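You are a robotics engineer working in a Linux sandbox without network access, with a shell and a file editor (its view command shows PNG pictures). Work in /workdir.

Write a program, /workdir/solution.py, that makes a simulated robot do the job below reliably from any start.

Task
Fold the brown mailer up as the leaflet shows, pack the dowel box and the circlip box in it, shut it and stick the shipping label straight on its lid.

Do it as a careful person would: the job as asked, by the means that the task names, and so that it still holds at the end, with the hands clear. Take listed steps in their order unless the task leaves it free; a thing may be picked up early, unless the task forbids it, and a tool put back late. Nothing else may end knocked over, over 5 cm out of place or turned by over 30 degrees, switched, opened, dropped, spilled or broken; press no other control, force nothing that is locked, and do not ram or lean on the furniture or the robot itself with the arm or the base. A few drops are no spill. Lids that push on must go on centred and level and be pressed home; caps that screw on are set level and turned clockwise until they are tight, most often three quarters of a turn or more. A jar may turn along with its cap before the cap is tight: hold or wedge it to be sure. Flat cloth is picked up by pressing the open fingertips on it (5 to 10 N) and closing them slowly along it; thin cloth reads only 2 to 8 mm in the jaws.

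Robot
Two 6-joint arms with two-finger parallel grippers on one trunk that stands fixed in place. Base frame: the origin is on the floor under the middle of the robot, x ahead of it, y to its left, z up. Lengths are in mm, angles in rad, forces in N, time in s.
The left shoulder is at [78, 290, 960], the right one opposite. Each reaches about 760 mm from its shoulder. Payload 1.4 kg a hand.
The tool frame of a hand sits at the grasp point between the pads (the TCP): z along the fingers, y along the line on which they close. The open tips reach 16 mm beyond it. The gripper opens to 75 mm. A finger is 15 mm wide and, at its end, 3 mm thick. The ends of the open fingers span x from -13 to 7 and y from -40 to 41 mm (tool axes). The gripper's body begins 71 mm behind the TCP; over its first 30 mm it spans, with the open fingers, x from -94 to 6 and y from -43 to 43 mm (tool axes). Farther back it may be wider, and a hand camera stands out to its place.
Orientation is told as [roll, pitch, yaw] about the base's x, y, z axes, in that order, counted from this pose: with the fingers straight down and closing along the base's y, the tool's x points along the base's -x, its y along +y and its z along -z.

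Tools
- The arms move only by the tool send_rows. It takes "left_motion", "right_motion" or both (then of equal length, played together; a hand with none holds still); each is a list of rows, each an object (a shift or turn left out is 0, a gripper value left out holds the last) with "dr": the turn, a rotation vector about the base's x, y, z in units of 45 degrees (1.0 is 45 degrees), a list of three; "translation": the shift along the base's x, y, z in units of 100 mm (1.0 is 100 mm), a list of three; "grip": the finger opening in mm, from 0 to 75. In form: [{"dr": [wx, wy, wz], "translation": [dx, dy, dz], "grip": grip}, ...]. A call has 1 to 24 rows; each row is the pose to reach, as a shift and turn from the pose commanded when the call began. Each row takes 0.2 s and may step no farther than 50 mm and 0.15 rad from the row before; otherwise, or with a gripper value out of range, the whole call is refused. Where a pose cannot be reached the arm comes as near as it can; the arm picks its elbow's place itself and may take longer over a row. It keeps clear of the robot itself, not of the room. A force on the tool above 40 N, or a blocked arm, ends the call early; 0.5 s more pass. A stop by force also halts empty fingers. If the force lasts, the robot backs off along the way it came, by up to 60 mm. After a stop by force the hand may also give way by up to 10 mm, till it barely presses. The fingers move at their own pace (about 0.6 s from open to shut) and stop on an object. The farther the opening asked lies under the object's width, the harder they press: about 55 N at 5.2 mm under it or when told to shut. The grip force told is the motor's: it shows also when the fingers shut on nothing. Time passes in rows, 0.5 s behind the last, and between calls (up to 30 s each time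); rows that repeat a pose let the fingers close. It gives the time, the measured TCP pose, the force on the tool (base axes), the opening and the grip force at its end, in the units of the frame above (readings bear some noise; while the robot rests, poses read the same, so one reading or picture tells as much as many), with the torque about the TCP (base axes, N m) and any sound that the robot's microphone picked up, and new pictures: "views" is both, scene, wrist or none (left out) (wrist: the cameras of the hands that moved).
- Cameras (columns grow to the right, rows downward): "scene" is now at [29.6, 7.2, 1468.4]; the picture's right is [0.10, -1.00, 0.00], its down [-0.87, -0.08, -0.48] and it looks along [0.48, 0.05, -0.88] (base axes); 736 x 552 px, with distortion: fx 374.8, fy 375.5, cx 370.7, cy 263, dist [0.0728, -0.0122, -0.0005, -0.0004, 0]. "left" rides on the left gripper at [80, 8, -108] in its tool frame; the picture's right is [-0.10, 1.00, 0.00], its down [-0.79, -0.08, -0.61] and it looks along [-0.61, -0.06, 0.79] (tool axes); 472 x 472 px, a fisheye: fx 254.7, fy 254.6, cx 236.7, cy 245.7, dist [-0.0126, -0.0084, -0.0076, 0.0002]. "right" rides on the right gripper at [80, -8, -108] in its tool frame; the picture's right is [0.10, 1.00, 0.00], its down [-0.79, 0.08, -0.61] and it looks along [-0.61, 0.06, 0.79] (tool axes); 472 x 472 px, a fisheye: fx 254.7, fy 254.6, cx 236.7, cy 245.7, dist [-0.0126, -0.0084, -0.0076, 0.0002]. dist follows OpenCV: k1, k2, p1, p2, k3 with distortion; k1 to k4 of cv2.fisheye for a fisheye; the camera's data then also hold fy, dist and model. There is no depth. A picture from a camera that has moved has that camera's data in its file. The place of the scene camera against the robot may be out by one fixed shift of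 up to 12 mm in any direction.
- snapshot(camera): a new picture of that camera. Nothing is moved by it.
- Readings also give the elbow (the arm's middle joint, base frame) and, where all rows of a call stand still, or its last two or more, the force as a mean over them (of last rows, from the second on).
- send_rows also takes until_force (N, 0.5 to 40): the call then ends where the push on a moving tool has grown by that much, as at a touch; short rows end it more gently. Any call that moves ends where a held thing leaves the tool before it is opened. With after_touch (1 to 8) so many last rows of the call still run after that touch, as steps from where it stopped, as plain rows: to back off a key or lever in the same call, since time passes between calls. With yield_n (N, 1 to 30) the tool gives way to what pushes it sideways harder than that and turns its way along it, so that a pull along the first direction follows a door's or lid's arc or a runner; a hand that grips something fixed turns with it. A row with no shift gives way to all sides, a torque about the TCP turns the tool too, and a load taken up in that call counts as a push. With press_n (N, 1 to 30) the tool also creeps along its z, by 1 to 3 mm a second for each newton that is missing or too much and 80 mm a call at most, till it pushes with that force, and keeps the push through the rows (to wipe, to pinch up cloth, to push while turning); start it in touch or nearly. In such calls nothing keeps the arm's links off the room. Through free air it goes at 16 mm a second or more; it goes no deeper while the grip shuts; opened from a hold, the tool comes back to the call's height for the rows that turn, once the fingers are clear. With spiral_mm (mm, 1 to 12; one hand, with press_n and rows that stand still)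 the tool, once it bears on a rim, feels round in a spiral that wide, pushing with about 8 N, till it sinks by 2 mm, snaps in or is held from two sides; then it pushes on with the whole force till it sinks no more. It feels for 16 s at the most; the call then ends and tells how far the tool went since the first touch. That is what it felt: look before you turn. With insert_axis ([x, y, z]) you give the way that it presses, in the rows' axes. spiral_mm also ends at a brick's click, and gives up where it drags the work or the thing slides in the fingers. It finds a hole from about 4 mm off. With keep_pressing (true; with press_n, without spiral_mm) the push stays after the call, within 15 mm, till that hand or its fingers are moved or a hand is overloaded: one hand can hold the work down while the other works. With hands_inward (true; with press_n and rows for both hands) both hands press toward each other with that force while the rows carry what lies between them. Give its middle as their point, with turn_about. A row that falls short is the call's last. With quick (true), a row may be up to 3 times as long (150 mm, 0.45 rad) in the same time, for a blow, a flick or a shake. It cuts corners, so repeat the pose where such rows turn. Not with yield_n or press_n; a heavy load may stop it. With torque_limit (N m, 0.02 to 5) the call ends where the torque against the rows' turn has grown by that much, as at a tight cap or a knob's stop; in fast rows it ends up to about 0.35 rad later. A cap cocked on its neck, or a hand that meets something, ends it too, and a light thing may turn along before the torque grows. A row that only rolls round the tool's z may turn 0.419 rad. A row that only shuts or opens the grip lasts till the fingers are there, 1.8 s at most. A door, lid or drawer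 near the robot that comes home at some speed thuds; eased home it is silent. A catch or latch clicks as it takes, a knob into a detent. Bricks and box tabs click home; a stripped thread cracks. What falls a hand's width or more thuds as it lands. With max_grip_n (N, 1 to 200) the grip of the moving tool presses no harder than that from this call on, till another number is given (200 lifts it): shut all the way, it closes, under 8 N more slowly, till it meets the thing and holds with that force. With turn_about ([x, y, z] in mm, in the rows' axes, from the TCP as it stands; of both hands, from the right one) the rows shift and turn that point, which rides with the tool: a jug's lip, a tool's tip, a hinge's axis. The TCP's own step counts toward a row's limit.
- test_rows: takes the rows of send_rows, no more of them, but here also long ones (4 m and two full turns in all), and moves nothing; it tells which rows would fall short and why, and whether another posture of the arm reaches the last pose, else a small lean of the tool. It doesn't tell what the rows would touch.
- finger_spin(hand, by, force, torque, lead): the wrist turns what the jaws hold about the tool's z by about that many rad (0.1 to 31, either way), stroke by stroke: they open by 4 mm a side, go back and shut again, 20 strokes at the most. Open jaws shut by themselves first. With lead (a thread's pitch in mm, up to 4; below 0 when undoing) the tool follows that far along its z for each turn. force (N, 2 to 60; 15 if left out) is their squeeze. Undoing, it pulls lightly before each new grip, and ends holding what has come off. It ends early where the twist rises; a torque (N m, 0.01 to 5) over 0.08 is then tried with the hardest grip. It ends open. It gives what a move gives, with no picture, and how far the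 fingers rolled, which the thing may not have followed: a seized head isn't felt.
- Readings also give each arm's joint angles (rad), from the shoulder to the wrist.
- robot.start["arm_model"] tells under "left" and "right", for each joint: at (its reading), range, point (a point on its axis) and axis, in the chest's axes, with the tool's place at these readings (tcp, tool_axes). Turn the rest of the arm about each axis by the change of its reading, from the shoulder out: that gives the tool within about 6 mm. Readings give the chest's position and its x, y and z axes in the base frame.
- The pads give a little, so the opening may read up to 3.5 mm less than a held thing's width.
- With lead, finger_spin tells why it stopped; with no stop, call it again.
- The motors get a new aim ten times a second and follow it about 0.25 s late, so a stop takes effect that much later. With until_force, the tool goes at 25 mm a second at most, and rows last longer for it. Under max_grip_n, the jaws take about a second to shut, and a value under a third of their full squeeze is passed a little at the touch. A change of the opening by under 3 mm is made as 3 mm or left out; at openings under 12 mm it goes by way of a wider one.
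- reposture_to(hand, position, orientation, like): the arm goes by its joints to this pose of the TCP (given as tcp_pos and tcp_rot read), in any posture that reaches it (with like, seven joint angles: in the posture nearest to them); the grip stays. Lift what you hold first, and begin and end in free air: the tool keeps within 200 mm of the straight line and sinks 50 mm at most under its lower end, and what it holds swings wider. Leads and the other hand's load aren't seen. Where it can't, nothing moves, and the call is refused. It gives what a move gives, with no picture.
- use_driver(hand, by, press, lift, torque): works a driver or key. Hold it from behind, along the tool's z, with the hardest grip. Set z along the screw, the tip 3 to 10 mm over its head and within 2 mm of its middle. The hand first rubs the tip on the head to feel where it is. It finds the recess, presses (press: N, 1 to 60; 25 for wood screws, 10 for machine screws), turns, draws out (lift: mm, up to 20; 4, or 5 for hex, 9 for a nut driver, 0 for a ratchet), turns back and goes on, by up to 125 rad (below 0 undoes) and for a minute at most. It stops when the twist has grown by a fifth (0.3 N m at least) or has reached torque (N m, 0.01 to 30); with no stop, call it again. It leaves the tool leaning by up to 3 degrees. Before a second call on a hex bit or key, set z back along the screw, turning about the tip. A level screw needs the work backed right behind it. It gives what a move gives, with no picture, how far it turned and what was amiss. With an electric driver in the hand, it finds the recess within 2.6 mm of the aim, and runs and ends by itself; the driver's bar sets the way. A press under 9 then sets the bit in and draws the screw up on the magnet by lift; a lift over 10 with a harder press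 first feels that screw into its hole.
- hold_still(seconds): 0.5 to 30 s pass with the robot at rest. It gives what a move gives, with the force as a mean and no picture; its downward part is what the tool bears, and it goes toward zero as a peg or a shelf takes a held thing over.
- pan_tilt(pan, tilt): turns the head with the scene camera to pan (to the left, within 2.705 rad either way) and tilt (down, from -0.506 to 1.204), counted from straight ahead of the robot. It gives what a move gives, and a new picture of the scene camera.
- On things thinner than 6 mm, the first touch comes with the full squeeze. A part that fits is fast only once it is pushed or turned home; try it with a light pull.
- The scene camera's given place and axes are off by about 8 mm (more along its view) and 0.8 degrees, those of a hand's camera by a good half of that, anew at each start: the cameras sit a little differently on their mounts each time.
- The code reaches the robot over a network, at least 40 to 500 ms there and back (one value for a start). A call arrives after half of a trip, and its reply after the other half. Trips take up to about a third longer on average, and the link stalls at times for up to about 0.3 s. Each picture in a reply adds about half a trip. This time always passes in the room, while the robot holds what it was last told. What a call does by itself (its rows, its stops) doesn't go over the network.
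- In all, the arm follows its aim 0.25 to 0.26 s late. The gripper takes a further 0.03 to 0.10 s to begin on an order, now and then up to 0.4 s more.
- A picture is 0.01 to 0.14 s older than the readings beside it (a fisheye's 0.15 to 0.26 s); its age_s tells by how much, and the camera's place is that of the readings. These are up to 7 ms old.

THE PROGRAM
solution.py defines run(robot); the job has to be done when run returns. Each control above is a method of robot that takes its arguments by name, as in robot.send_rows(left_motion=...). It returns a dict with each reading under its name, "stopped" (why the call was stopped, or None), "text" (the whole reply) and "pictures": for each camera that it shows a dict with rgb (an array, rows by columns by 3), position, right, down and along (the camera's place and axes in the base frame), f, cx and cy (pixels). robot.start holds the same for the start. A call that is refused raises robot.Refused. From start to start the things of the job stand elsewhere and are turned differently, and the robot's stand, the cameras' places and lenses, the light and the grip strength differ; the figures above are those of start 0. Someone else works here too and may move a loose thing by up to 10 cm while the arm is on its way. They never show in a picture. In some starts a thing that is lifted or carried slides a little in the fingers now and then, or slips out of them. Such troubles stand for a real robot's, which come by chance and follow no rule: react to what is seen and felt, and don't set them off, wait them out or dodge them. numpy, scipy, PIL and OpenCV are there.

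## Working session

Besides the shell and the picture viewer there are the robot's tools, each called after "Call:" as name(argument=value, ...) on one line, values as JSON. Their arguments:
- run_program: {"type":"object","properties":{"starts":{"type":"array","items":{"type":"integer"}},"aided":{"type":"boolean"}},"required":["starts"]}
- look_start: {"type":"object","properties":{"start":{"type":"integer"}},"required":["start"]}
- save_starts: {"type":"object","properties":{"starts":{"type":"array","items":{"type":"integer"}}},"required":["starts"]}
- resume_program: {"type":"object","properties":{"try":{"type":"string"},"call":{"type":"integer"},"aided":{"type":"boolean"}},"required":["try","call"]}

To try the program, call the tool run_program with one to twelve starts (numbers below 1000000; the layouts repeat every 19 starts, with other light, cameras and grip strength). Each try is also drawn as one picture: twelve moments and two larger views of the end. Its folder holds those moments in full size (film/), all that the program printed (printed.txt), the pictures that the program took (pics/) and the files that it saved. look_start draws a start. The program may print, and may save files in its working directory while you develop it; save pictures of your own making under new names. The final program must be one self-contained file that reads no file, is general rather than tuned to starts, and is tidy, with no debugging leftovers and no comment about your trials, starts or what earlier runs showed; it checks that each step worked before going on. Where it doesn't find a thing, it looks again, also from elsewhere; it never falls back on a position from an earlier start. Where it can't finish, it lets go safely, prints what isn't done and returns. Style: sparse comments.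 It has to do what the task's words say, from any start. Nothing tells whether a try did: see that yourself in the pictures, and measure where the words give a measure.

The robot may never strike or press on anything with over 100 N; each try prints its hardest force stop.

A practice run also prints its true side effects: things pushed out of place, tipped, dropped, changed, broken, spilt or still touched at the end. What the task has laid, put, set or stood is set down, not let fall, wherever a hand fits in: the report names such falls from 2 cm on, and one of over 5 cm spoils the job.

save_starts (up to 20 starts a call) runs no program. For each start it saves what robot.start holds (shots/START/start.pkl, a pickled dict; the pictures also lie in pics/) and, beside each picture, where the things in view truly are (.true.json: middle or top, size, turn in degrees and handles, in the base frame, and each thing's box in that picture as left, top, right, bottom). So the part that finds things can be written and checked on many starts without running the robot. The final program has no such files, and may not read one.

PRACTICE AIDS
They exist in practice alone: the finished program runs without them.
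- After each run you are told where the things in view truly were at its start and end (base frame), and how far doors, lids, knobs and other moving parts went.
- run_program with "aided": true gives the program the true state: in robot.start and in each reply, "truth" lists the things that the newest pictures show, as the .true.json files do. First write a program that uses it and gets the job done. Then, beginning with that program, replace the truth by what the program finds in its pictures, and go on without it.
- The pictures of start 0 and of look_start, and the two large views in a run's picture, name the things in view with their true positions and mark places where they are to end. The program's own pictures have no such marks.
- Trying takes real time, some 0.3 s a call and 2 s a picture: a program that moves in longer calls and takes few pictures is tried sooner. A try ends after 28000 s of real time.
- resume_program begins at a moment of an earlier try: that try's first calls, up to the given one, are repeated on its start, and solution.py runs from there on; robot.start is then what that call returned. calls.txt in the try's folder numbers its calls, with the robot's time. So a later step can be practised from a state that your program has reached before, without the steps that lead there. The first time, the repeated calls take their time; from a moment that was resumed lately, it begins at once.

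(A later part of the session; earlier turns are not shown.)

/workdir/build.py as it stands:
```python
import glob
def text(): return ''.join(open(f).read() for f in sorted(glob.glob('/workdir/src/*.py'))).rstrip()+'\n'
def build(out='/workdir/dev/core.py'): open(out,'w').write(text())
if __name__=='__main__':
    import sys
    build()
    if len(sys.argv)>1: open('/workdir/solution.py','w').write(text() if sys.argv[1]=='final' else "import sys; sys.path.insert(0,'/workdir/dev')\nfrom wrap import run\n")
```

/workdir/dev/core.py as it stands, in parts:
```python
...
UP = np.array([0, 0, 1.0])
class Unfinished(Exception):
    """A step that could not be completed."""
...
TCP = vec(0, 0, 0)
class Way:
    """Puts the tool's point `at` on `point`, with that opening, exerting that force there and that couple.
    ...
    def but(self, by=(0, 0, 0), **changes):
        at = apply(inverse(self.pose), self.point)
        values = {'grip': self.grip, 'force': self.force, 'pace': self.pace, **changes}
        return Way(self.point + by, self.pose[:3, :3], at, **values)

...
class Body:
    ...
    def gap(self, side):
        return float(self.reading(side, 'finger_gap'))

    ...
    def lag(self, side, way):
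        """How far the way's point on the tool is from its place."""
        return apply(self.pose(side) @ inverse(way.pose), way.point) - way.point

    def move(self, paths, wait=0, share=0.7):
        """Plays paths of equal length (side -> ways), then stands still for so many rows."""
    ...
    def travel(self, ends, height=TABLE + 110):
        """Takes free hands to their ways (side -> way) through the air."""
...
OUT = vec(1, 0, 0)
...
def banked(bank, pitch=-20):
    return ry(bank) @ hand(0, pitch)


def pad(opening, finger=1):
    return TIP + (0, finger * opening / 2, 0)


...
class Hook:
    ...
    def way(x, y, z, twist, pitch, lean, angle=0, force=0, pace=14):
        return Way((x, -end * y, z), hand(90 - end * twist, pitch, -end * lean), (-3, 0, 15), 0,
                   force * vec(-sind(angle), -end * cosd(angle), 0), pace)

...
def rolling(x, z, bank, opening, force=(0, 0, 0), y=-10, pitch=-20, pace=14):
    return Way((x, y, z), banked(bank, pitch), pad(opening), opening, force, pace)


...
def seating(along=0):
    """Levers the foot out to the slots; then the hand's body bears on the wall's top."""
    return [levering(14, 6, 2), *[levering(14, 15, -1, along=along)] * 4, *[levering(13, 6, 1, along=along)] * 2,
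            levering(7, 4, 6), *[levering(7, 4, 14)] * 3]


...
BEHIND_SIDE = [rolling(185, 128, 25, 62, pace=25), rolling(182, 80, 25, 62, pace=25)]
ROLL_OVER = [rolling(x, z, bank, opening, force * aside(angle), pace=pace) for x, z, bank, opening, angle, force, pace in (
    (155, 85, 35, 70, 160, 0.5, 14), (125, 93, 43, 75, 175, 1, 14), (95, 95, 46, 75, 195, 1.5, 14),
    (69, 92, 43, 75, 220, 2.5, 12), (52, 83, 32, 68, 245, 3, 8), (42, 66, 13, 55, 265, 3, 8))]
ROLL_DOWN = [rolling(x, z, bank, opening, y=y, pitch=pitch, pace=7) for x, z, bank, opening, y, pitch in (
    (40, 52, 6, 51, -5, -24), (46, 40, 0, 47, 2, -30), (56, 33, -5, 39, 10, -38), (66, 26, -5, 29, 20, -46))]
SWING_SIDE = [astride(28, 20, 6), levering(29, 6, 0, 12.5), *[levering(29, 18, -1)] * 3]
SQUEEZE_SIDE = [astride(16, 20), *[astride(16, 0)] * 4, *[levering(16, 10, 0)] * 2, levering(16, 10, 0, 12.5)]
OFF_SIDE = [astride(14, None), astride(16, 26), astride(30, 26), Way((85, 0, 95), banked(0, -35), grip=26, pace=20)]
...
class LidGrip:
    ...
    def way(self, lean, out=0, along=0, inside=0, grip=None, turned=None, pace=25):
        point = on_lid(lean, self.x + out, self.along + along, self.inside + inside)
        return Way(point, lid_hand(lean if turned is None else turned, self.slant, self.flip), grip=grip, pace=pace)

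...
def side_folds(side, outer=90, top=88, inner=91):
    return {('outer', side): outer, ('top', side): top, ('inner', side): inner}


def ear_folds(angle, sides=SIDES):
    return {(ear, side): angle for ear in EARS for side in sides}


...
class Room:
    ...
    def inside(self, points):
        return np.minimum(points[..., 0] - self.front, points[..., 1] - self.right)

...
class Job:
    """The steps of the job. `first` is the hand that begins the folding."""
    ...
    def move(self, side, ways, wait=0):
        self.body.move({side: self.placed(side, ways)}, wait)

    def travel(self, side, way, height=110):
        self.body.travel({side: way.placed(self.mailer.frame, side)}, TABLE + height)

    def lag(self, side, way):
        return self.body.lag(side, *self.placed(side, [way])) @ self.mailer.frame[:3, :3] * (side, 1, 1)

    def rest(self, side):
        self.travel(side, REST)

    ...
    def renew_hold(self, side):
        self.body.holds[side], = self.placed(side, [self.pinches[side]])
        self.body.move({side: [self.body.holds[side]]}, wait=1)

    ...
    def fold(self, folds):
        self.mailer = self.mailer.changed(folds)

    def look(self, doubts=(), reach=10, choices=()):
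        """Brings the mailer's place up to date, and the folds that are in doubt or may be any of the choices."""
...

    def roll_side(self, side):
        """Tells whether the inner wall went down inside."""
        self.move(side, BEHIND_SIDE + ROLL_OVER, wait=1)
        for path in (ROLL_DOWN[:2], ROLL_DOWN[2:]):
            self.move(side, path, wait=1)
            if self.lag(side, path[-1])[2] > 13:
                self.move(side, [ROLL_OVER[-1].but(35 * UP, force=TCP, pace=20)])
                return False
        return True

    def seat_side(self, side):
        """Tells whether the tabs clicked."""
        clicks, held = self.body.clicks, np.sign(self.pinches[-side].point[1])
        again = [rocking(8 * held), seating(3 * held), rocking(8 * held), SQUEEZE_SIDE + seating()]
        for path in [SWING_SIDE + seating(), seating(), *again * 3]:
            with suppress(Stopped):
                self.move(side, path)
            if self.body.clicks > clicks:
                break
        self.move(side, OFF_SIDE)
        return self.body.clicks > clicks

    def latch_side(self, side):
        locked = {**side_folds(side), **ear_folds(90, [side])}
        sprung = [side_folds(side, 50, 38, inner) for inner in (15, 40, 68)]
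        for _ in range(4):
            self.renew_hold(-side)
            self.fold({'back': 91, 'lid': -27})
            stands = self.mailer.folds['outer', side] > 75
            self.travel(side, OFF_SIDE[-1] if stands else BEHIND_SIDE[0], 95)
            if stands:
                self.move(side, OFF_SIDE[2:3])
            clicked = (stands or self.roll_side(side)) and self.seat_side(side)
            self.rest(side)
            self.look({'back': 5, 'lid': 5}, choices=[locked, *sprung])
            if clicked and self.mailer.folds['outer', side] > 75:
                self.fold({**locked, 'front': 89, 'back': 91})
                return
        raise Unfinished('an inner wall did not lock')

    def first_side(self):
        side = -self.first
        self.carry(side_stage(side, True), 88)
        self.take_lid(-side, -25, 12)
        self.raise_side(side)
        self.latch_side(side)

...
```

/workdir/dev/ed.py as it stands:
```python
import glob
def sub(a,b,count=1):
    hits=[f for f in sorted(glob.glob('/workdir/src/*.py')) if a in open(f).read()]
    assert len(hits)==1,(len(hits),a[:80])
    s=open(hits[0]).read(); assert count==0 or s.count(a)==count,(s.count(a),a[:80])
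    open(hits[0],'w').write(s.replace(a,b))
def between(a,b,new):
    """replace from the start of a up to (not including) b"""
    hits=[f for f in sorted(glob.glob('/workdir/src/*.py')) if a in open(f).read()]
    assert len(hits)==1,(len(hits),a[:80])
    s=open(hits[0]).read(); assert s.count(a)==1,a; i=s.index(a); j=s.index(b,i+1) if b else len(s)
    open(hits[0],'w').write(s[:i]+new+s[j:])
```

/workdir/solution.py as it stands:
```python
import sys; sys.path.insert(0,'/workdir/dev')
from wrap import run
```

```bash
cd /workdir && sed -n '/live from/,$p' runs/100_start33/log.txt | cut -c1-210
```

```text
190 -- live from here
191 first_side/latch_side/seat_side R[87. 22.  7.] lag[2. 3. 4.] f[-0. -0. 19.] g12.9 M361,-23,-84 riw=109 rwt=70
193 first_side/latch_side/seat_side R[87. 22.  7.] lag[2. 2. 4.] f[ 0. -1. 20.] g13.1 M360,-23,-85 
194 !! heard: click, click | stopped in row 14 (right hand): the held thing left the tool; the commanded pose is now the measured one
196 first_side/latch_side/seat_side R[87. 22.  7.] lag[-0. -1. -1.] f[ 1. -0. 22.] g12.7 M360,-23,-85 riw=87 rwt=94
197 first_side/latch_side/seat_side R[85.  0. 95.] lag[  3. -13.  -9.] f[-1.  1. -1.] g26.5 M360,-23,-85 
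199   fit card [360. -22. -85.] share 0.98 err 0.2,0.9,0.4 bw=92(91) lid=-30(-26) [1]
199   fit card [360. -22. -85.] share 0.98 err 0.1,1.3,0.4 row=89(90) rwt=41(92) riw=91(87) rbe=90(90) rfe=90(90) bw=92(91) lid=-29(-26) [1]
199 == 7 the other side t=458 real=87
201 second_side/take_front R[ 52. -52.  42.] lag[ 3. -7. -5.] f[-1. -1.  1.] g33.6 M360,-23,-85 
202 second_side/take_front/pinch R[ 52. -52.  42.] lag[ 2. -3. -5.] f[-1.  1. -0.] g2.8 M359,-23,-85 
203 ond_side/take_front/hold_front/hold/renew_hold R[ 52. -52.  42.] lag[ 4. -4. -7.] f[ 1.  0. 14.] g2.8 M359,-23,-85 fw=91
204 second_side/take_front/hand_over/release L[-165.   86.  156.] lag[-2.  3. -5.] f[ 1. -3. -1.] g60.0 M359,-23,-84 
206   fit card [358. -22. -85.] share 0.82 err -1.3,1.5,-0.5  [1]
208 second_side/carry R[ 47. -41.  42.] lag[ 3. -3. -6.] f[1. 0. 1.] g2.5 M370,-19,-87 
209 second_side/carry R[ 44. -38.  42.] lag[ 4. -4. -6.] f[ 1. -1.  1.] g2.5 M371,-17,-87 
210   fit card [370. -16. -87.] share 0.78 err -0.9,0.9,-0.2  [1]
211 second_side/carry/renew_hold R[ 52. -52.  42.] lag[ 5. -2. -8.] f[-0. -0. 16.] g2.5 M371,-17,-86 
213 second_side/raise_side/hook L[-222.    8.    0.] lag[-2.  5. -1.] f[0. 1. 8.] g36.1 M370,-16,-86 
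214 second_side/raise_side/hook L[-214.    8.   19.] lag[-0.  1. -6.] f[-6.  0. -1.] g36.6 M368,-14,-84 
215 second_side/raise_side/hook L[-214.    8.   19.] lag[-2. -0. -5.] f[-6.  1.  1.] g36.8 M368,-14,-84 liw=4 lwt=4
216 second_side/raise_side L[-178.  -10.   30.] lag[-11.  -2.  -8.] f[-5. -1.  0.] g36.3 M368,-15,-85 liw=20 lwt=22
217 second_side/raise_side/pinch L[-172.  -10.   38.] lag[-4.  1. -4.] f[-0. -1.  1.] g2.3 M369,-16,-85 liw=29 lwt=24 low=3
218 second_side/raise_side L[-83. -10.  91.] lag[ 1.  2. 11.] f[-3. -0.  6.] g2.3 M369,-16,-86 liw=2 lwt=4 low=90
219 second_side/raise_side L[-185.  -10.  128.] lag[-1.  2. -5.] f[ 0.  1. -0.] g62.1 M369,-16,-86 liw=12 lwt=10
220   fit card [369. -16. -86.] share 0.84 err -0.1,0.4,0.5 bw=95(91) lid=-33(-25) [1]
221 second_side/latch_side/renew_hold R[ 52. -52.  42.] lag[ 4. -4. -8.] f[ 1. -1. 14.] g2.5 M368,-15,-85 
223 second_side/latch_side/roll_side L[-42. -10.  66.] lag[-8. -0. -9.] f[-1. -1.  2.] g55.2 M367,-15,-84 liw=23 lwt=78
224 second_side/latch_side/roll_side L[-46.   2.  40.] lag[ 1. -0. -1.] f[-1. -1.  2.] g48.3 M367,-15,-84 lwt=98
225 second_side/latch_side/roll_side L[-66.  20.  26.] lag[ 0.  1. -0.] f[-2. -3.  4.] g30.4 M368,-15,-84 liw=56
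226 !! stopped in row 7 (left hand): the held thing left the tool; the commanded pose is now the measured one
228 !! heard: click, click
228 second_side/latch_side/seat_side L[-87.  22.   7.] lag[-1. -1.  1.] f[ 1. -1. 18.] g12.9 M371,-18,-85 liw=90 lwt=90
229 second_side/latch_side/seat_side L[-85.   0.  95.] lag[-5. -3. -5.] f[-1.  2.  0.] g26.0 M371,-17,-85 
231   fit card [370. -16. -85.] share 0.98 err -0.8,1.0,-0.2 bw=93(91) lid=-31(-25) [1]
231   fit card [370. -17. -85.] share 0.96 err -0.7,0.4,-0.1 low=89(90) lwt=87(89) liw=91(90) lbe=90(90) lfe=90(90) bw=94(91) lid=-32(-25) [1]
231 == end liw=90 lfe=90 lwt=89 low=90 fw=91 riw=87 rwt=92 row=90 rfe=90 rbe=90 bw=91 lbe=90 llw=-0 rlw=-1 lid=-25 tf=0 {'dowel box': ([582.0, -216.0, 748.0], 0.0, 0), 'circlip box': ([460.0, -336.0, 749.0], 0.
```

```bash
cd /workdir && cat > /tmp/e.py <<'E'
import sys; sys.path.insert(0,'dev')
from ed import *
sub('''ROLL_DOWN = [rolling''','''ROLL_AGAIN = [rolling(110, 86, 55, 75), rolling(70, 96, 55, 75), rolling(50, 98, 52, 75, pace=8), *ROLL_OVER[-2:]]
ROLL_DOWN = [rolling''')
sub('''        self.move(side, BEHIND_SIDE + ROLL_OVER, wait=1)
''','''        self.move(side, BEHIND_SIDE + (ROLL_AGAIN if self.mailer.folds['inner', side] > 30 else ROLL_OVER), wait=1)
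''')
E
python /tmp/e.py && python build.py dev && cat > /tmp/p1.py <<'E'
_seat=Job.seat_side
def seat_side(self,side):
    S.cnt=getattr(S,'cnt',0)+1
    if S.cnt==1:
        self.move(side,SWING_SIDE+seating()); self.move(side,OFF_SIDE); return False
    return _seat(self,side)
Job.seat_side=seat_side
E
echo '{"until":7,"patch":"/tmp/p1.py"}' > dev/cfg.json
```

```text
(no output)
```

Call:
resume_program(try="094_start33", call=191, aided=true)

```text
start 33: the program ran to its end; ended at 823 s after 98 calls; force stops 0; side effects: mb mailer left dust is still touched; mb mailer right side is still touched; mb mailer right inner is still touched; mb mailer front is still touched; mb mailer flap is still touched; picture: runs/101_start33/film.png
truly, at the start (base frame, mm): brown mailer middle [361.0, 82.0, 741.0], turned -99.0 degrees; dowel box middle [506.0, -224.0, 748.0], turned 76.0 degrees; brown mailer inside top [365.0, 82.0, 743.0], turned -99.0 degrees; circlip box middle [394.0, -245.0, 749.0], turned 63.0 degrees; shipping label middle [527.0, 322.0, 815.0], turned -109.0 degrees; brown mailer right inner wall middle [331.0, -101.0, 741.0], turned to 0.0 degrees (shut 90.0, open 0.0); brown mailer right wall top middle [336.0, -68.0, 741.0], turned to 0.0 degrees (shut 90.0, open 0.0); brown mailer front wall middle [278.0, 96.0, 741.0], turned to 0.0 degrees (shut 90.0, open 0.0); brown mailer left front ear middle [297.0, 203.0, 741.0], turned to -0.0 degrees (shut 90.0, open 0.0); brown mailer right outer wall middle [342.0, -35.0, 741.0], turned to -0.0 degrees (shut 90.0, open 0.0); brown mailer left outer wall middle [380.0, 200.0, 741.0], turned to -0.0 degrees (shut 90.0, open 0.0); brown mailer right back ear middle [426.0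, -38.0, 741.0], turned to 0.0 degrees (shut 90.0, open 0.0); brown mailer right front ear middle [262.0, -11.0, 741.0], turned to -0.0 degrees (shut 90.0, open 0.0); brown mailer left wall top middle [386.0, 233.0, 741.0], turned to 0.0 degrees (shut 90.0, open 0.0); brown mailer back wall middle [445.0, 69.0, 741.0], turned to -0.0 degrees (shut 90.0, open 0.0); brown mailer left back ear middle [461.0, 176.0, 741.0], turned to 0.0 degrees (shut 90.0, open 0.0)
truly, at the end (base frame, mm): brown mailer middle [364.0, -146.0, 855.0], turned -48.0 degrees; dowel box middle [582.0, -216.0, 748.0], turned 0.0 degrees; brown mailer inside top [368.0, -143.0, 855.0], turned -48.0 degrees; circlip box middle [460.0, -336.0, 749.0], turned 0.0 degrees; shipping label middle [527.0, 322.0, 815.0], turned -109.0 degrees; brown mailer left lid wing middle [405.0, 20.0, 906.0], turned to -41.2 degrees (shut 90.0, open 0.0); brown mailer right outer wall middle [430.0, -204.0, 887.0], turned to 89.9 degrees (shut 90.0, open 0.0); brown mailer right inner wall middle [420.0, -188.0, 896.0], turned to 116.9 degrees (shut 90.0, open 0.0); brown mailer right front ear middle [401.0, -226.0, 904.0], turned to 89.9 degrees (shut 90.0, open 0.0); brown mailer right wall top middle [436.0, -195.0, 919.0], turned to 32.0 degrees (shut 90.0, open 0.0); brown mailer right back ear middle [463.0, -170.0, 878.0], turned to 89.9 degrees (shut 90.0, open 0.0); brown mailer left back ear middle [348.0, -44.0, 872.0], turned to 87.1 degrees (shut 90.0, open 0.0); brown mailer front wall middle [326.0, -179.0, 902.0], turned to 72.5 degrees (shut 90.0, open 0.0); brown mailer lid middle [459.0, -56.0, 918.0], turned to 7.6 degrees (shut 90.0, open 0.0); brown mailer back wall middle [419.0, -96.0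, 858.0], turned to 60.3 degrees (shut 90.0, open 0.0); brown mailer tuck flap middle [490.0, -25.0, 983.0], turned to 18.0 degrees (shut 90.0, open 0.0)
truly, parts that move: brown mailer right inner wall turns from 90 (shut) to 0 (open) degrees: 0 at the start, 0 to 124.9 on the way, 116.9 at the end; brown mailer right wall top turns from 90 (shut) to 0 (open) degrees: 0 at the start, -1.6 to 70.1 on the way, 32 at the end; brown mailer front wall turns from 90 (shut) to 0 (open) degrees: 0 at the start, 0 to 92.6 on the way, 72.5 at the end; brown mailer left front ear turns from 90 (shut) to 0 (open) degrees: -0 at the start, -0 to 89.2 on the way, 88.6 at the end; brown mailer right outer wall turns from 90 (shut) to 0 (open) degrees: -0 at the start, -0 to 91.1 on the way, 89.9 at the end; brown mailer left outer wall turns from 90 (shut) to 0 (open) degrees: -0 at the start, -0 to 2.1 on the way, 0.4 at the end; brown mailer right back ear turns from 90 (shut) to 0 (open) degrees: 0 at the start, 0 to 110.1 on the way, 89.9 at the end; brown mailer right front ear turns from 90 (shut) to 0 (open) degrees: -0 at the start, -0 to 124.1 on the way, 89.9 at the end
FAILED 6 one side an inner wall did not lock call 286
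```

```bash
cd /workdir && sed -n '/live from/,$p' runs/101_start33/log.txt | cut -c1-210
```

```text
190 -- live from here
191 first_side/latch_side R[87. 22.  7.] lag[2. 3. 4.] f[-0. -0. 19.] g12.9 M361,-23,-84 riw=109 rwt=70
192 first_side/latch_side R[85.  0. 95.] lag[ 6. -4. -6.] f[-1.  2. -0.] g25.8 M361,-23,-85 riw=63 rwt=48 row=51
194   fit card [360. -22. -85.] share 0.87 err 0.3,1.1,0.3 bw=94(92) lid=-31(-28) [1]
194   fit card [360. -22. -85.] share 0.98 err 0.3,1.0,0.3 row=50(51) rwt=56(48) riw=54(63) rbe=90(90) rfe=90(90) bw=94(92) lid=-32(-28) [1]
195 first_side/latch_side/renew_hold L[-37.  54.  62.] lag[-3. -2. -6.] f[-1.  0. 12.] g2.3 M360,-23,-85 
197 first_side/latch_side/roll_side R[ 42. -10.  66.] lag[ 13. -10.  -9.] f[ 1. -1. -0.] g55.7 M360,-23,-85 fw=91 riw=84 rwt=34 row=72 rfe=124
198 first_side/latch_side/roll_side R[46.  2. 40.] lag[ 11. -18.  11.] f[ 4. -7. 19.] g49.5 M360,-23,-85 riw=107 rwt=13 row=78 rfe=112
199 first_side/latch_side/roll_side R[66. 20. 26.] lag[ 4. 26. 31.] f[ 2. -2.  8.] g29.2 M384,-17,-81 riw=87 rwt=34
200 first_side/latch_side/roll_side R[ 42. -10. 101.] lag[ 4. -4. -7.] f[-1.  2. -2.] g55.2 M382,-17,-82 riw=75 rwt=44 rfe=91
202   fit card [382. -16. -82.] share 0.84 err -0.2,1.0,0.1 bw=93(92) lid=-28(-25) [1]
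202   fit card [382. -16. -82.] share 0.85 err -0.2,0.9,0.1 row=100(75) rwt=88(44) riw=91(74) rbe=90(90) rfe=90(91) bw=93(92) lid=-28(-25) [1]
203 first_side/latch_side/renew_hold L[-37.  54.  62.] lag[-5. -2. -6.] f[-2.  0. 12.] g2.3 M382,-17,-82 riw=63 row=51
205 first_side/latch_side R[84. 22. 30.] lag[-1. 22. 27.] f[ 1. -1.  7.] g26.5 M383,-18,-81 riw=74 rwt=47 row=48
207 !! stopped in row 17 (right hand): the arm was blocked; the commanded pose is now the measured one
210 !! stopped in row 15 (right hand): the arm was blocked; the commanded pose is now the measured one
210 first_side/latch_side/seat_side R[87. 22.  7.] lag[-7. 51. 52.] f[-0.  1.  2.] g12.2 M389,-21,-79 riw=71 rwt=44 bw=77 lid=-11
212 !! stopped in row 21 (right hand): the arm was blocked; the commanded pose is now the measured one
214 !! stopped in row 24 (right hand): the arm was blocked; the commanded pose is now the measured one
214 first_side/latch_side/seat_side R[87. 22.  7.] lag[-18.  52.  55.] f[0. 1. 0.] g12.2 M390,-22,-78 row=56
215 !! stopped in row 24 (right hand): the arm was blocked; the commanded pose is now the measured one
217 !! stopped in row 24 (right hand): the arm was blocked; the commanded pose is now the measured one
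217 first_side/latch_side/seat_side R[87. 22.  7.] lag[-24.  40.  57.] f[1. 1. 1.] g12.2 M381,-21,-81 rwt=40 lid=-14
219 !! stopped in row 24 (right hand): the arm was blocked; the commanded pose is now the measured one
221 !! stopped in row 24 (right hand): the arm was blocked; the commanded pose is now the measured one
221 first_side/latch_side/seat_side R[87. 22.  7.] lag[-27.  47.  57.] f[ 1. -1.  1.] g12.2 M385,-24,-79 riw=64 rwt=36 row=52
224 first_side/latch_side/seat_side R[87. 22.  7.] lag[ 2. -7. -8.] f[-0. -4. 20.] g12.2 M376,-19,-82 riw=61 rwt=39 row=17 llw=3 lid=-10
226 first_side/latch_side/seat_side R[87. 22.  7.] lag[ 5. -9. -8.] f[ 1. -4. 24.] g12.4 M377,-17,-81 riw=57 rwt=36 row=1 rfe=83 bw=72 lid=-6
228 first_side/latch_side/seat_side R[87. 22.  7.] lag[ 5. -8. -8.] f[ 1. -3. 25.] g12.4 M377,-17,-82 bw=74 lid=-9
231 first_side/latch_side/seat_side R[87. 22.  7.] lag[ 6. -8. -9.] f[ 1. -1. 22.] g12.4 M374,-20,-80 bw=70 lid=-6
233 first_side/latch_side/seat_side R[87. 22.  7.] lag[ 6. -7. -8.] f[ 1. -2. 23.] g12.4 M374,-20,-80 
235 first_side/latch_side/seat_side R[87. 22.  7.] lag[  9. -10.  -8.] f[ 1. -5. 24.] g13.3 M373,-19,-80 row=7 rfe=87 bw=65 lid=1
237 first_side/latch_side/seat_side R[87. 22.  7.] lag[ 7. -8. -8.] f[ 2. -2. 23.] g13.6 M374,-19,-80 
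240 first_side/latch_side/seat_side R[87. 22.  7.] lag[ 9. -9. -8.] f[ 1. -3. 22.] g13.1 M369,-25,-78 row=4 llw=-0
242 first_side/latch_side/seat_side R[87. 22.  7.] lag[ 9. -9. -9.] f[ 1. -3. 22.] g13.1 M370,-25,-78 
244 first_side/latch_side/seat_side R[87. 22.  7.] lag[  6. -10.  -9.] f[-0. -3. 23.] g13.3 M369,-19,-80 bw=62 lid=4
245 first_side/latch_side/seat_side R[85.  0. 95.] lag[  3.  -8. -12.] f[ 1.  0. -1.] g26.0 M366,-17,-81 z744 t2 row=13 llw=3
247   fit card [367. -16. -81.] share 0.82 err 1.2,1.4,0.3 bw=64(62) lid=0(6) [1]
247   fit card [367. -16. -81.] share 0.96 err 1.1,1.5,0.3 row=11(13) rwt=41(36) riw=51(57) rbe=61(90) rfe=90(88) bw=64(62) lid=0(6) [1]
248 first_side/latch_side/renew_hold L[-37.  54.  62.] lag[-32.  -2. -50.] f[-0.  2.  3.] g2.3 M356,-18,-79 
250 first_side/latch_side/roll_side R[ 42. -10.  66.] lag[ 13. -24. -24.] f[ 1. -1.  1.] g59.8 M340,-21,-80 z751 t8 riw=99 rwt=12 row=62 rbe=75 bw=65 lid=8
251 first_side/latch_side/roll_side R[46.  2. 40.] lag[  9. -30. -16.] f[ 1. -2.  1.] g59.3 M348,-19,-79 row=73 rbe=84 bw=62 lid=3
252 first_side/latch_side/roll_side R[66. 20. 26.] lag[ -4. -17.  -6.] f[-1. -6.  7.] g58.0 M364,-22,-76 riw=106 rwt=3 row=86 rbe=106 llw=-1
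254 first_side/latch_side/seat_side R[87. 22.  7.] lag[-9. -7.  2.] f[  2. -12.  29.] g56.1 M377,-25,-75 riw=110 rwt=0 row=91 rfe=115 rbe=110 bw=66
256 first_side/latch_side/seat_side R[87. 22.  7.] lag[-9. -5.  0.] f[ 2. -8. 24.] g54.7 M378,-25,-75 riw=115 rfe=112 rbe=103
258 first_side/latch_side/seat_side R[87. 22.  7.] lag[-3. -3. -2.] f[-3. -5. 26.] g52.9 M378,-24,-75 riw=120 rwt=5 row=88 rfe=91 rbe=88
261 first_side/latch_side/seat_side R[87. 22.  7.] lag[-1. -7. -3.] f[-1. -3. 26.] g52.2 M375,-27,-74 
263 first_side/latch_side/seat_side R[87. 22.  7.] lag[-2. -6. -3.] f[-1. -4. 27.] g52.2 M376,-27,-74 
265 first_side/latch_side/seat_side R[87. 22.  7.] lag[ -1. -11.  -5.] f[-3. -5. 27.] g52.0 M373,-27,-75 
267 first_side/latch_side/seat_side R[87. 22.  7.] lag[-1. -9. -4.] f[-2. -5. 27.] g51.8 M373,-27,-75 
270 first_side/latch_side/seat_side R[87. 22.  7.] lag[  1. -10.  -5.] f[-3. -5. 27.] g51.5 M373,-28,-74 riw=123 llw=-3
272 first_side/latch_side/seat_side R[87. 22.  7.] lag[-0. -9. -5.] f[-1. -4. 28.] g51.3 M374,-28,-74 
274 first_side/latch_side/seat_side R[87. 22.  7.] lag[  0. -12.  -5.] f[-3. -4. 28.] g51.1 M372,-28,-75 
276 first_side/latch_side/seat_side R[87. 22.  7.] lag[ -0. -11.  -6.] f[-1. -5. 29.] g51.1 M373,-28,-75 
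279 first_side/latch_side/seat_side R[87. 22.  7.] lag[ -0. -11.  -5.] f[-1. -4. 28.] g50.8 M373,-28,-74 
281 first_side/latch_side/seat_side R[87. 22.  7.] lag[  0. -11.  -6.] f[-1. -4. 29.] g50.6 M374,-28,-75 
283 first_side/latch_side/seat_side R[87. 22.  7.] lag[  0. -12.  -6.] f[-2. -6. 28.] g50.6 M373,-28,-75 
284 first_side/latch_side/seat_side R[85.  0. 95.] lag[ 11. -31. -34.] f[-3.  1. -7.] g50.4 M330,-51,-76 z790 t18 rwt=-2 lid=11
286   fit card [367. -16. -81.] share 0.00 err 3.1,130.5,-34.7 bw=91(60) lid=-27(9) [1]
286   fit card [367. -16. -81.] share 0.00 err 3.1,130.5,-34.7 row=50(90) rwt=38(20) riw=15(122) rbe=90(90) rfe=90(90) bw=91(60) lid=-27(9) [1]
286   fit card [ 395. -146.  -48.] share 0.43 err 30.7,0.0,-1.8 bw=99(60) lid=-28(9) [1]
286 FAILED an inner wall did not lock
```

```bash
cd /workdir && cat > /tmp/e.py <<'E'
import sys; sys.path.insert(0,'dev')
from ed import *
between('ROLL_AGAIN = [rolling','ROLL_DOWN = [rolling','')
sub('''SWING_SIDE = [astride''','''ROLL_AGAIN = [Way((x, -10, z), banked(bank), pad(opening, -1), opening, -force * OUT, 10)
              for x, z, bank, opening, force in ((150, 44, 45, 75, 0), (125, 46, 48, 75, 1), (105, 48, 48, 75, 2.5),
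                                                 (91, 50, 45, 75, 4), (91, 50, 30, 66, 4), (91, 50, 13, 55, 4))]
SWING_SIDE = [astride''')
between('    def roll_side(self, side):','    def seat_side','''    def roll_side(self, side):
        """Tells whether the inner wall went down inside. One that has sprung out again is bent already."""
        bent = self.mailer.folds['inner', side] > 30
        self.move(side, BEHIND_SIDE + (ROLL_AGAIN if bent else ROLL_OVER), wait=1)
        for path in (ROLL_DOWN[:2], ROLL_DOWN[2:]):
            self.move(side, [way.but(force=-3 * bent * OUT) for way in path], wait=1)
            if self.lag(side, path[-1])[2] > 13:
                self.move(side, [ROLL_OVER[-1].but(35 * UP, force=TCP, pace=20)])
                return False
        return True

''')
sub('''            if self.body.clicks > clicks:
                break
        self.move(side, OFF_SIDE)''','''            if self.body.clicks > clicks or self.lag(side, path[-1])[2] > 18 or self.body.gap(side) > 18:
                break
        self.move(side, OFF_SIDE)''')
between('    def latch_side(self, side):','    def first_side','''    def latch_side(self, side):
        locked = {**side_folds(side), **ear_folds(90, [side])}
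        states = [locked] + [side_folds(side, 50, top, inner) for top, inner in ((10, 10), (35, 40), (48, 65))]
        for tried in range(4):
            self.renew_hold(-side)
            if tried:
                self.look({'back': 5, 'lid': 5}, choices=states)
            stands = self.mailer.folds['outer', side] > 75
            self.travel(side, OFF_SIDE[-1] if stands else BEHIND_SIDE[0], 95)
            if stands:
                self.move(side, OFF_SIDE[2:3])
            clicked = (stands or self.roll_side(side)) and self.seat_side(side)
            self.rest(side)
            self.fold({'back': 91, 'lid': -27})
            self.look({'back': 5, 'lid': 5}, choices=states)
            if clicked and self.mailer.folds['outer', side] > 75:
                return self.fold({**locked, 'front': 89, 'back': 91, 'lid': -27})
        raise Unfinished('an inner wall did not lock')

''')
E
python /tmp/e.py && python build.py dev && cat > /tmp/p1.py <<'E'
_seat=Job.seat_side
def seat_side(self,side):
    S.cnt=getattr(S,'cnt',0)+1
    if S.cnt==1:
        self.move(side,SWING_SIDE+seating()); self.move(side,OFF_SIDE); return False
    r=_seat(self,side)
    if not r: S.dry=1; raise Unfinished('test')
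    return r
Job.seat_side=seat_side
_roll=Job.roll_side
def roll_side(self,side):
    r=_roll(self,side)
    if not r: S.dry=1; raise Unfinished('test')
    return r
Job.roll_side=roll_side
E
echo '{"until":7,"patch":"/tmp/p1.py"}' > dev/cfg.json
```

```text
(no output)
```

Call:
resume_program(try="094_start33", call=191, aided=true)

```text
start 33: the program ran to its end; ended at 526 s after 28 calls; force stops 1, the hardest at 40 N; side effects: mb mailer lid is still touched; mb mailer left dust is still touched; picture: runs/102_start33/film.png
truly, at the start (base frame, mm): brown mailer middle [361.0, 82.0, 741.0], turned -99.0 degrees; dowel box middle [506.0, -224.0, 748.0], turned 76.0 degrees; brown mailer inside top [365.0, 82.0, 743.0], turned -99.0 degrees; circlip box middle [394.0, -245.0, 749.0], turned 63.0 degrees; shipping label middle [527.0, 322.0, 815.0], turned -109.0 degrees; brown mailer right inner wall middle [331.0, -101.0, 741.0], turned to 0.0 degrees (shut 90.0, open 0.0); brown mailer right wall top middle [336.0, -68.0, 741.0], turned to 0.0 degrees (shut 90.0, open 0.0); brown mailer front wall middle [278.0, 96.0, 741.0], turned to 0.0 degrees (shut 90.0, open 0.0); brown mailer left front ear middle [297.0, 203.0, 741.0], turned to -0.0 degrees (shut 90.0, open 0.0); brown mailer right outer wall middle [342.0, -35.0, 741.0], turned to -0.0 degrees (shut 90.0, open 0.0); brown mailer left outer wall middle [380.0, 200.0, 741.0], turned to -0.0 degrees (shut 90.0, open 0.0); brown mailer right back ear middle [426.0, -38.0, 741.0], turned to 0.0 degrees (shut 90.0, open 0.0); brown mailer right front ear middle [262.0, -11.0, 741.0], turned to -0.0 degrees (shut 90.0, open 0.0); brown mailer left wall top middle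 [386.0, 233.0, 741.0], turned to 0.0 degrees (shut 90.0, open 0.0); brown mailer back wall middle [445.0, 69.0, 741.0], turned to -0.0 degrees (shut 90.0, open 0.0); brown mailer left back ear middle [461.0, 176.0, 741.0], turned to 0.0 degrees (shut 90.0, open 0.0)
truly, at the end (base frame, mm): brown mailer middle [367.0, -23.0, 742.0], turned -83.0 degrees; dowel box middle [582.0, -216.0, 748.0], turned 0.0 degrees; brown mailer inside top [371.0, -23.0, 743.0], turned -83.0 degrees; circlip box middle [460.0, -336.0, 749.0], turned 0.0 degrees; shipping label middle [527.0, 322.0, 815.0], turned -109.0 degrees; brown mailer left lid wing middle [429.0, 84.0, 850.0], turned to -0.4 degrees (shut 90.0, open 0.0); brown mailer lid middle [440.0, -14.0, 850.0], turned to -25.5 degrees (shut 90.0, open 0.0); brown mailer tuck flap middle [473.0, -10.0, 923.0], turned to 0.2 degrees (shut 90.0, open 0.0); brown mailer left back ear middle [386.0, 66.0, 770.0], turned to 87.4 degrees (shut 90.0, open 0.0); brown mailer back wall middle [420.0, -17.0, 772.0], turned to 91.3 degrees (shut 90.0, open 0.0); brown mailer right wall top middle [377.0, -108.0, 803.0], turned to 93.0 degrees (shut 90.0, open 0.0); brown mailer right lid wing middle [453.0, -113.0, 851.0], turned to -1.2 degrees (shut 90.0, open 0.0); brown mailer left front ear middle [326.0, 58.0, 771.0], turned to 89.1 degrees (shut 90.0, open 0.0); brown mailer left outer wall middle [352.0, 95.0, 742.0], turned to 0.5 degrees (shut 90.0, open 0.0); brown mailer right outer wall middle [377.0, -111.0, 772.0], turned to 89.6 degrees (shut 90.0, open 0.0); brown mailer right front ear middle [346.0, -112.0, 771.0], turned to 89.5 degrees (shut 90.0, open 0.0)
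truly, parts that move: brown mailer right inner wall turns from 90 (shut) to 0 (open) degrees: 0 at the start, 0 to 112.2 on the way, 86.4 at the end; brown mailer right wall top turns from 90 (shut) to 0 (open) degrees: 0 at the start, 0 to 95 on the way, 93 at the end; brown mailer front wall turns from 90 (shut) to 0 (open) degrees: 0 at the start, 0 to 88.5 on the way, 88.5 at the end; brown mailer left front ear turns from 90 (shut) to 0 (open) degrees: -0 at the start, -0 to 89.2 on the way, 89.1 at the end; brown mailer right outer wall turns from 90 (shut) to 0 (open) degrees: -0 at the start, -0 to 90.4 on the way, 89.6 at the end; brown mailer left outer wall turns from 90 (shut) to 0 (open) degrees: -0 at the start, -0 to 0.6 on the way, 0.5 at the end; brown mailer right back ear turns from 90 (shut) to 0 (open) degrees: 0 at the start, 0 to 0 on the way, 0 at the end; brown mailer right front ear turns from 90 (shut) to 0 (open) degrees: -0 at the start, -0 to 90.2 on the way, 89.5 at the end
end
```

```bash
cd /workdir && sed -n '/live from/,$p' runs/102_start33/log.txt | cut -c1-210
```

```text
190 -- live from here
191 first_side/latch_side R[87. 22.  7.] lag[2. 3. 4.] f[-0. -0. 19.] g12.9 M361,-23,-84 riw=109 rwt=70
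192 first_side/latch_side R[85.  0. 95.] lag[ 6. -4. -5.] f[-2.  1. -1.] g25.8 M360,-23,-85 riw=63 rwt=48 row=51
194   fit card [360. -22. -85.] share 0.88 err 0.0,0.9,0.3 bw=93(92) lid=-31(-28) [1]
194   fit card [360. -22. -85.] share 0.97 err -0.0,0.9,0.3 row=50(51) rwt=56(48) riw=52(63) rbe=90(90) rfe=90(90) bw=94(92) lid=-32(-28) [1]
195 first_side/latch_side/renew_hold L[-37.  54.  62.] lag[-3. -2. -6.] f[-2.  1. 13.] g2.3 M360,-23,-85 
196   fit card [360. -22. -85.] share 0.88 err 0.0,1.0,0.3 bw=94(92) lid=-31(-28) [1]
196   fit card [360. -22. -85.] share 0.98 err 0.0,0.9,0.3 row=50(51) rwt=55(48) riw=58(63) rbe=90(90) rfe=90(90) bw=94(92) lid=-32(-28) [1]
199 first_side/latch_side/roll_side R[ 91. -10.  50.] lag[-2. -3. -0.] f[ 3. -1. -0.] g55.7 M360,-23,-85 rwt=44 row=90
200 first_side/latch_side/roll_side R[46.  2. 40.] lag[-2. -6.  1.] f[ 2. -0.  1.] g46.9 M360,-23,-85 riw=72 rwt=53
201 first_side/latch_side/roll_side R[66. 20. 26.] lag[ 2. -5.  4.] f[ 2. -3.  4.] g27.1 M360,-23,-85 riw=93 rwt=65
203 first_side/latch_side/seat_side R[87. 22.  7.] lag[ 6.  1. 13.] f[  5. -14.  32.] g10.3 M363,-23,-83 riw=112 rwt=68
205 first_side/latch_side/seat_side R[87. 22.  7.] lag[ 5.  2. 13.] f[  7. -13.  31.] g10.3 M364,-23,-83 riw=109 rwt=71
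207 first_side/latch_side/seat_side R[87. 22.  7.] lag[ 4.  4. 13.] f[  6. -13.  31.] g10.3 M365,-23,-83 
209 first_side/latch_side/seat_side R[87. 22.  7.] lag[ 4.  5. 12.] f[  6. -10.  27.] g10.3 M366,-23,-83 riw=105 rwt=75
211 first_side/latch_side/seat_side R[87. 22.  7.] lag[ 3.  5. 12.] f[  6. -10.  27.] g10.1 M367,-22,-83 
212 !! heard: click, click | stopped in row 2 (right hand): the force on the tool passed its limit at 40 N (the readings are from after the stop); the commanded pose is now the measured one
216 first_side/latch_side/seat_side R[87. 22.  7.] lag[ 4. -7. -2.] f[ 0. -4. 26.] g12.2 M367,-24,-83 riw=86 rwt=94
217 first_side/latch_side/seat_side R[85.  0. 95.] lag[ 5. -7. -8.] f[-1.  0. -1.] g26.5 M367,-23,-83 
219   fit card [367. -23. -83.] share 0.97 err -0.3,0.3,-0.0 bw=92(91) lid=-29(-26) [1]
219   fit card [367. -22. -83.] share 0.97 err -0.4,0.7,-0.1 row=89(90) rwt=51(93) riw=91(86) rbe=90(90) rfe=90(90) bw=92(91) lid=-28(-26) [1]
219 == end liw=-0 lfe=89 lwt=0 low=0 fw=88 riw=86 rwt=93 row=90 rfe=90 rbe=90 bw=91 lbe=87 llw=-0 rlw=-1 lid=-26 tf=0 {'dowel box': ([582.0, -216.0, 748.0], 0.0, 0), 'circlip box': ([460.0, -336.0, 749.0], 0.0,
```

```bash
cd /workdir && for f in runs/09[0-4]_*/log.txt; do echo -n "$f: "; grep 'seat_side [RL]\[-\?87' $f | sed 's/.*lag\(\[[^]]*\]\).* g\([0-9.]*\).*/\1\2/' | tr -d ' ' | tr '\n' ' '; echo; done | cut -c1-330
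```

```text
runs/090_start7/log.txt: 
runs/091_start16/log.txt: [-5.-2.4.]17.1 [-4.7.8.]13.9 [1.-2.3.]12.2 
runs/092_start7/log.txt: [3.7.9.]13.7 [-2.-9.-4.]12.2 
runs/093_start0/log.txt: [-0.8.25.]9.8 
runs/093_start11/log.txt: [-3.6.5.]13.2 [0.-3.1.]12.3 [2.-3.0.]12.3 
runs/093_start13/log.txt: [-2.6.6.]13.9 [-0.-3.1.]12.9 [-1.-4.2.]12.9 [1.-6.-1.]12.5 [4.5.4.]13.2 [-1.-2.1.]12.5 
runs/093_start2/log.txt: [1.3.3.]12.4 [-0.-4.-0.]12.3 [-3.-0.4.]12.8 [-1.-4.0.]12.4 
runs/093_start7/log.txt: [2.1.1.]13.7 [-3.1.3.]12.7 [-2.-2.1.]12.5 
runs/093_start9/log.txt: [-2.7.11.]14.3 [-1.1.3.]13.4 [-2.-2.2.]13.3 [-4.-4.0.]12.4 [-1.1.2.]11.6 
runs/094_start11/log.txt: [-1.2.4.]11.4 [-0.0.4.]11.4 [-1.-2.4.]12.9 [-1.-2.4.]12.6 [0.-4.1.]12.3 [2.-0.3.]12.6 [1.-3.-0.]12.3 
runs/094_start20/log.txt: 
runs/094_start22/log.txt: [-1.-0.2.]11.5 [-1.-1.4.]12.4 [-2.-4.2.]12.4 
runs/094_start23/log.txt: [-1.4.4.]10.7 [-3.3.4.]11.3 [-1.-1.2.]11.0 
runs/094_start24/log.txt: [2.6.3.]10.8 [-1.-3.1.]12.4 
runs/094_start25/log.txt: [1.1.16.]9.9 [1.3.16.]9.9 [2.-5.1.]10.8 [0.1.3.]12.5 [-1.-2.1.]12.3 
runs/094_start27/log.txt: [-1.-2.0.]11.4 [3.4.5.]13.1 [-1.-1.3.]12.0 
runs/094_start29/log.txt: [-2.1.1.]12.2 [4.0.2.]12.8 [0.-4.0.]12.2 
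runs/094_start31/log.txt: [2.0.1.]12.7 [0.-0.1.]13.6 
runs/094_start33/log.txt: [2.3.4.]12.9 [2.2.4.]13.1 [4.-1.3.]13.1 [4.-1.3.]12.9 [5.-2.3.]13.1 
runs/094_start34/log.txt: [1.-1.3.]13.4 [-1.-4.3.]10.9 [-0.-3.3.]12.6 [-0.-4.3.]12.3 [-1.-5.3.]11.5 [-3.-4.1.]12.3 [-2.-4.0.]13.7 
runs/094_start36/log.txt: 
```

```bash
cd /workdir && cat > /tmp/e.py <<'E'
import sys; sys.path.insert(0,'dev')
from ed import *
between('def opening(before, after, t):','class Body:','''def opening(before, after, t):
    """An opening on the way, in steps that are long enough for the gripper to make them as they are."""
    if before is None or after is None:
        return after
    steps = max(abs(after - before) // 4, 1)
    return before + (after - before) * round(t * steps) / steps


''')
E
python /tmp/e.py && python build.py dev && echo '{}' > dev/cfg.json && cat /tmp/h.py; cat /tmp/pl2.py; cat /tmp/map.py; cat dev/plan.py
```

```text
import sys; sys.path.insert(0,'/workdir/dev')
from plan import *
import core
def label_hand(point, heading, slope, grip=None, pace=6):
    turn = rx(-slope) @ rz(heading) @ np.array([(-1, 0, 0), (0, 0, 1), (0, 1, 0)], float)
    return Way(point, turn, (-3, 0, 14.5), grip, pace=pace)
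core.label_hand=label_hand
for i in map(int,sys.argv[1:]):
    arms,table,lf,label,m,boxes=room_of(i); R=Room(arms,table,lf,label); o=f'{i} {label.place}'
    for h in (-20,-10,0,10,20,30):
        def taking(slope):
            ways=[w.placed(label.frame) for w in taking_label(h,slope)]
            return (R.strain(for_hand(LEFT,ways),[R.leaflet])**2).sum()+((slope-26)/5)**2
        t=min(range(18,45,2),key=taking); q=arms[LEFT].joints_for(np.array([w.placed(label.frame).pose for w in taking_label(h,t)]))
        c=[]
        for lay in (30,38,44):
            st=closing_stage(h,lay); c.append((R.cost(R.best_place(st),st),lay))
        o+=f' | {h}: t{t} {taking(t):.0f} j{joint_room(q).min():.0f} l{min(c)[1]} {min(c)[0]:.0f}'
    print(o,flush=True)
import sys; sys.path.insert(0,'/workdir/dev')
from plan import *
for i in map(int,sys.argv[1:]):
    arms,table,lf,label,m,boxes=room_of(i); R=Room(arms,table,lf,label)
    out=f'{i} front{table[0]:.0f} right{table[1]:.0f} leaf{lf.place-[75,0,0]} w{lf.size[1]:.0f} feeder{R.feeder.place}'
    for first in (1,-1):
        out+=f'\n    first {first}:'
        for n,st in (('F',front_stage(first)),('B',back_stage(first)),('E',ear_stage()),('S1',side_stage(-first,True)),('S2',side_stage(first,False))):
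            p=R.best_place(st); out+=f' {n}{p}{R.cost(p,st):.0f}'
    h,take,lay,st=R.label_grasp(label); p=R.best_place(st)
    print(out,'\n    lab',h,take,lay,p,round(R.cost(p,st)))
import sys; sys.path.insert(0,'/workdir/dev')
from plan import *
def draw(i):
    arms,table,lf,label,m,boxes=room_of(i); R=Room(arms,table,lf,label)
    def cost(side):
        st=(front_stage(side),back_stage(side),side_stage(-side,True))
        return sum(R.cost(R.best_place(s),s) for s in st)+abs(offset(m.place,st[0].usual)[2])/45
    first=min(SIDES,key=cost); lg=R.label_grasp(label)
    stages=[front_stage(first),back_stage(first),ear_stage(),side_stage(-first,True),side_stage(first,False),lg[-1]]
    places=[R.best_place(s) for s in stages]
    im=np.full((330,560,3),255,np.uint8); px=lambda p:np.round(np.c_[(520-np.array(p)[...,1].ravel())/2,(800-np.array(p)[...,0].ravel())/2]).astype(np.int32)
    cv2.rectangle(im,tuple(px([[table[0],table[1]]])[0].tolist()),(0,0),(225,225,225),-1)
    cols=[(0,0,255),(0,140,255),(0,200,200),(0,160,0),(200,0,200),(255,0,0)]
    for s,p,c in zip(stages,places,cols):
        for u in px(R.swept([s],[p])): cv2.circle(im,tuple(u.tolist()),1,c,-1)
    for o in m.outlines(1): cv2.polylines(im,[px(o)],True,(90,90,90))
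    for b in (lf,R.feeder,*boxes.values()): cv2.polylines(im,[px(b.outlines()[0])],True,(0,0,0),2)
    for r in (490,520): cv2.circle(im,tuple(px([[60,-300]])[0].tolist()),r//2,(150,150,150))
    cv2.putText(im,f'{i} first {first} '+' '.join('%.0f,%.0f'%tuple(p[:2]) for p in places),(4,322),0,.42,(0,0,0))
    cv2.imwrite(f'/tmp/map{i}.png',im)
for i in sys.argv[1:]: draw(int(i))
import sys; sys.path.insert(0,'/workdir/dev')
import pickle,numpy as np,cv2,time
from core import *
from lay import layout
np.set_printoptions(precision=0,suppress=True,linewidth=200)
def room_of(i):
    r=pickle.load(open(f'/workdir/shots/{i}/start.pkl','rb')); arms={s:Arm(s) for s in SIDES}
    s=Sight(list(arms.values())); v=s.view(r); o=layout(i); m=find_blank(v)
    P=lambda n:vec(*o[n]['centre'][:2],o[n]['yaw']); d=P('brown mailer')-m.place; d[2]=0
    f,rt=find_table(v,m.place); lf=find_leaflet(v)
    w=lf.size[1]; lf=Block(lf.place+[*(lf.frame[:2,1]*(416-w)/2),0],(150,416,TABLE+350),np.eye(4)); rt={17:-490,4:-490}.get(i,rt)
    label=Block(P('shipping label'),LABEL_SIZE,shift(0,0,815),'paper')
    return arms,(f+d[0],min(rt+d[1],-330)),lf.changed(by=d),label,Mailer(P('brown mailer')),{n:Block(P(n),BOXES[n][0],ink=BOXES[n][1]) for n in BOXES}
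```

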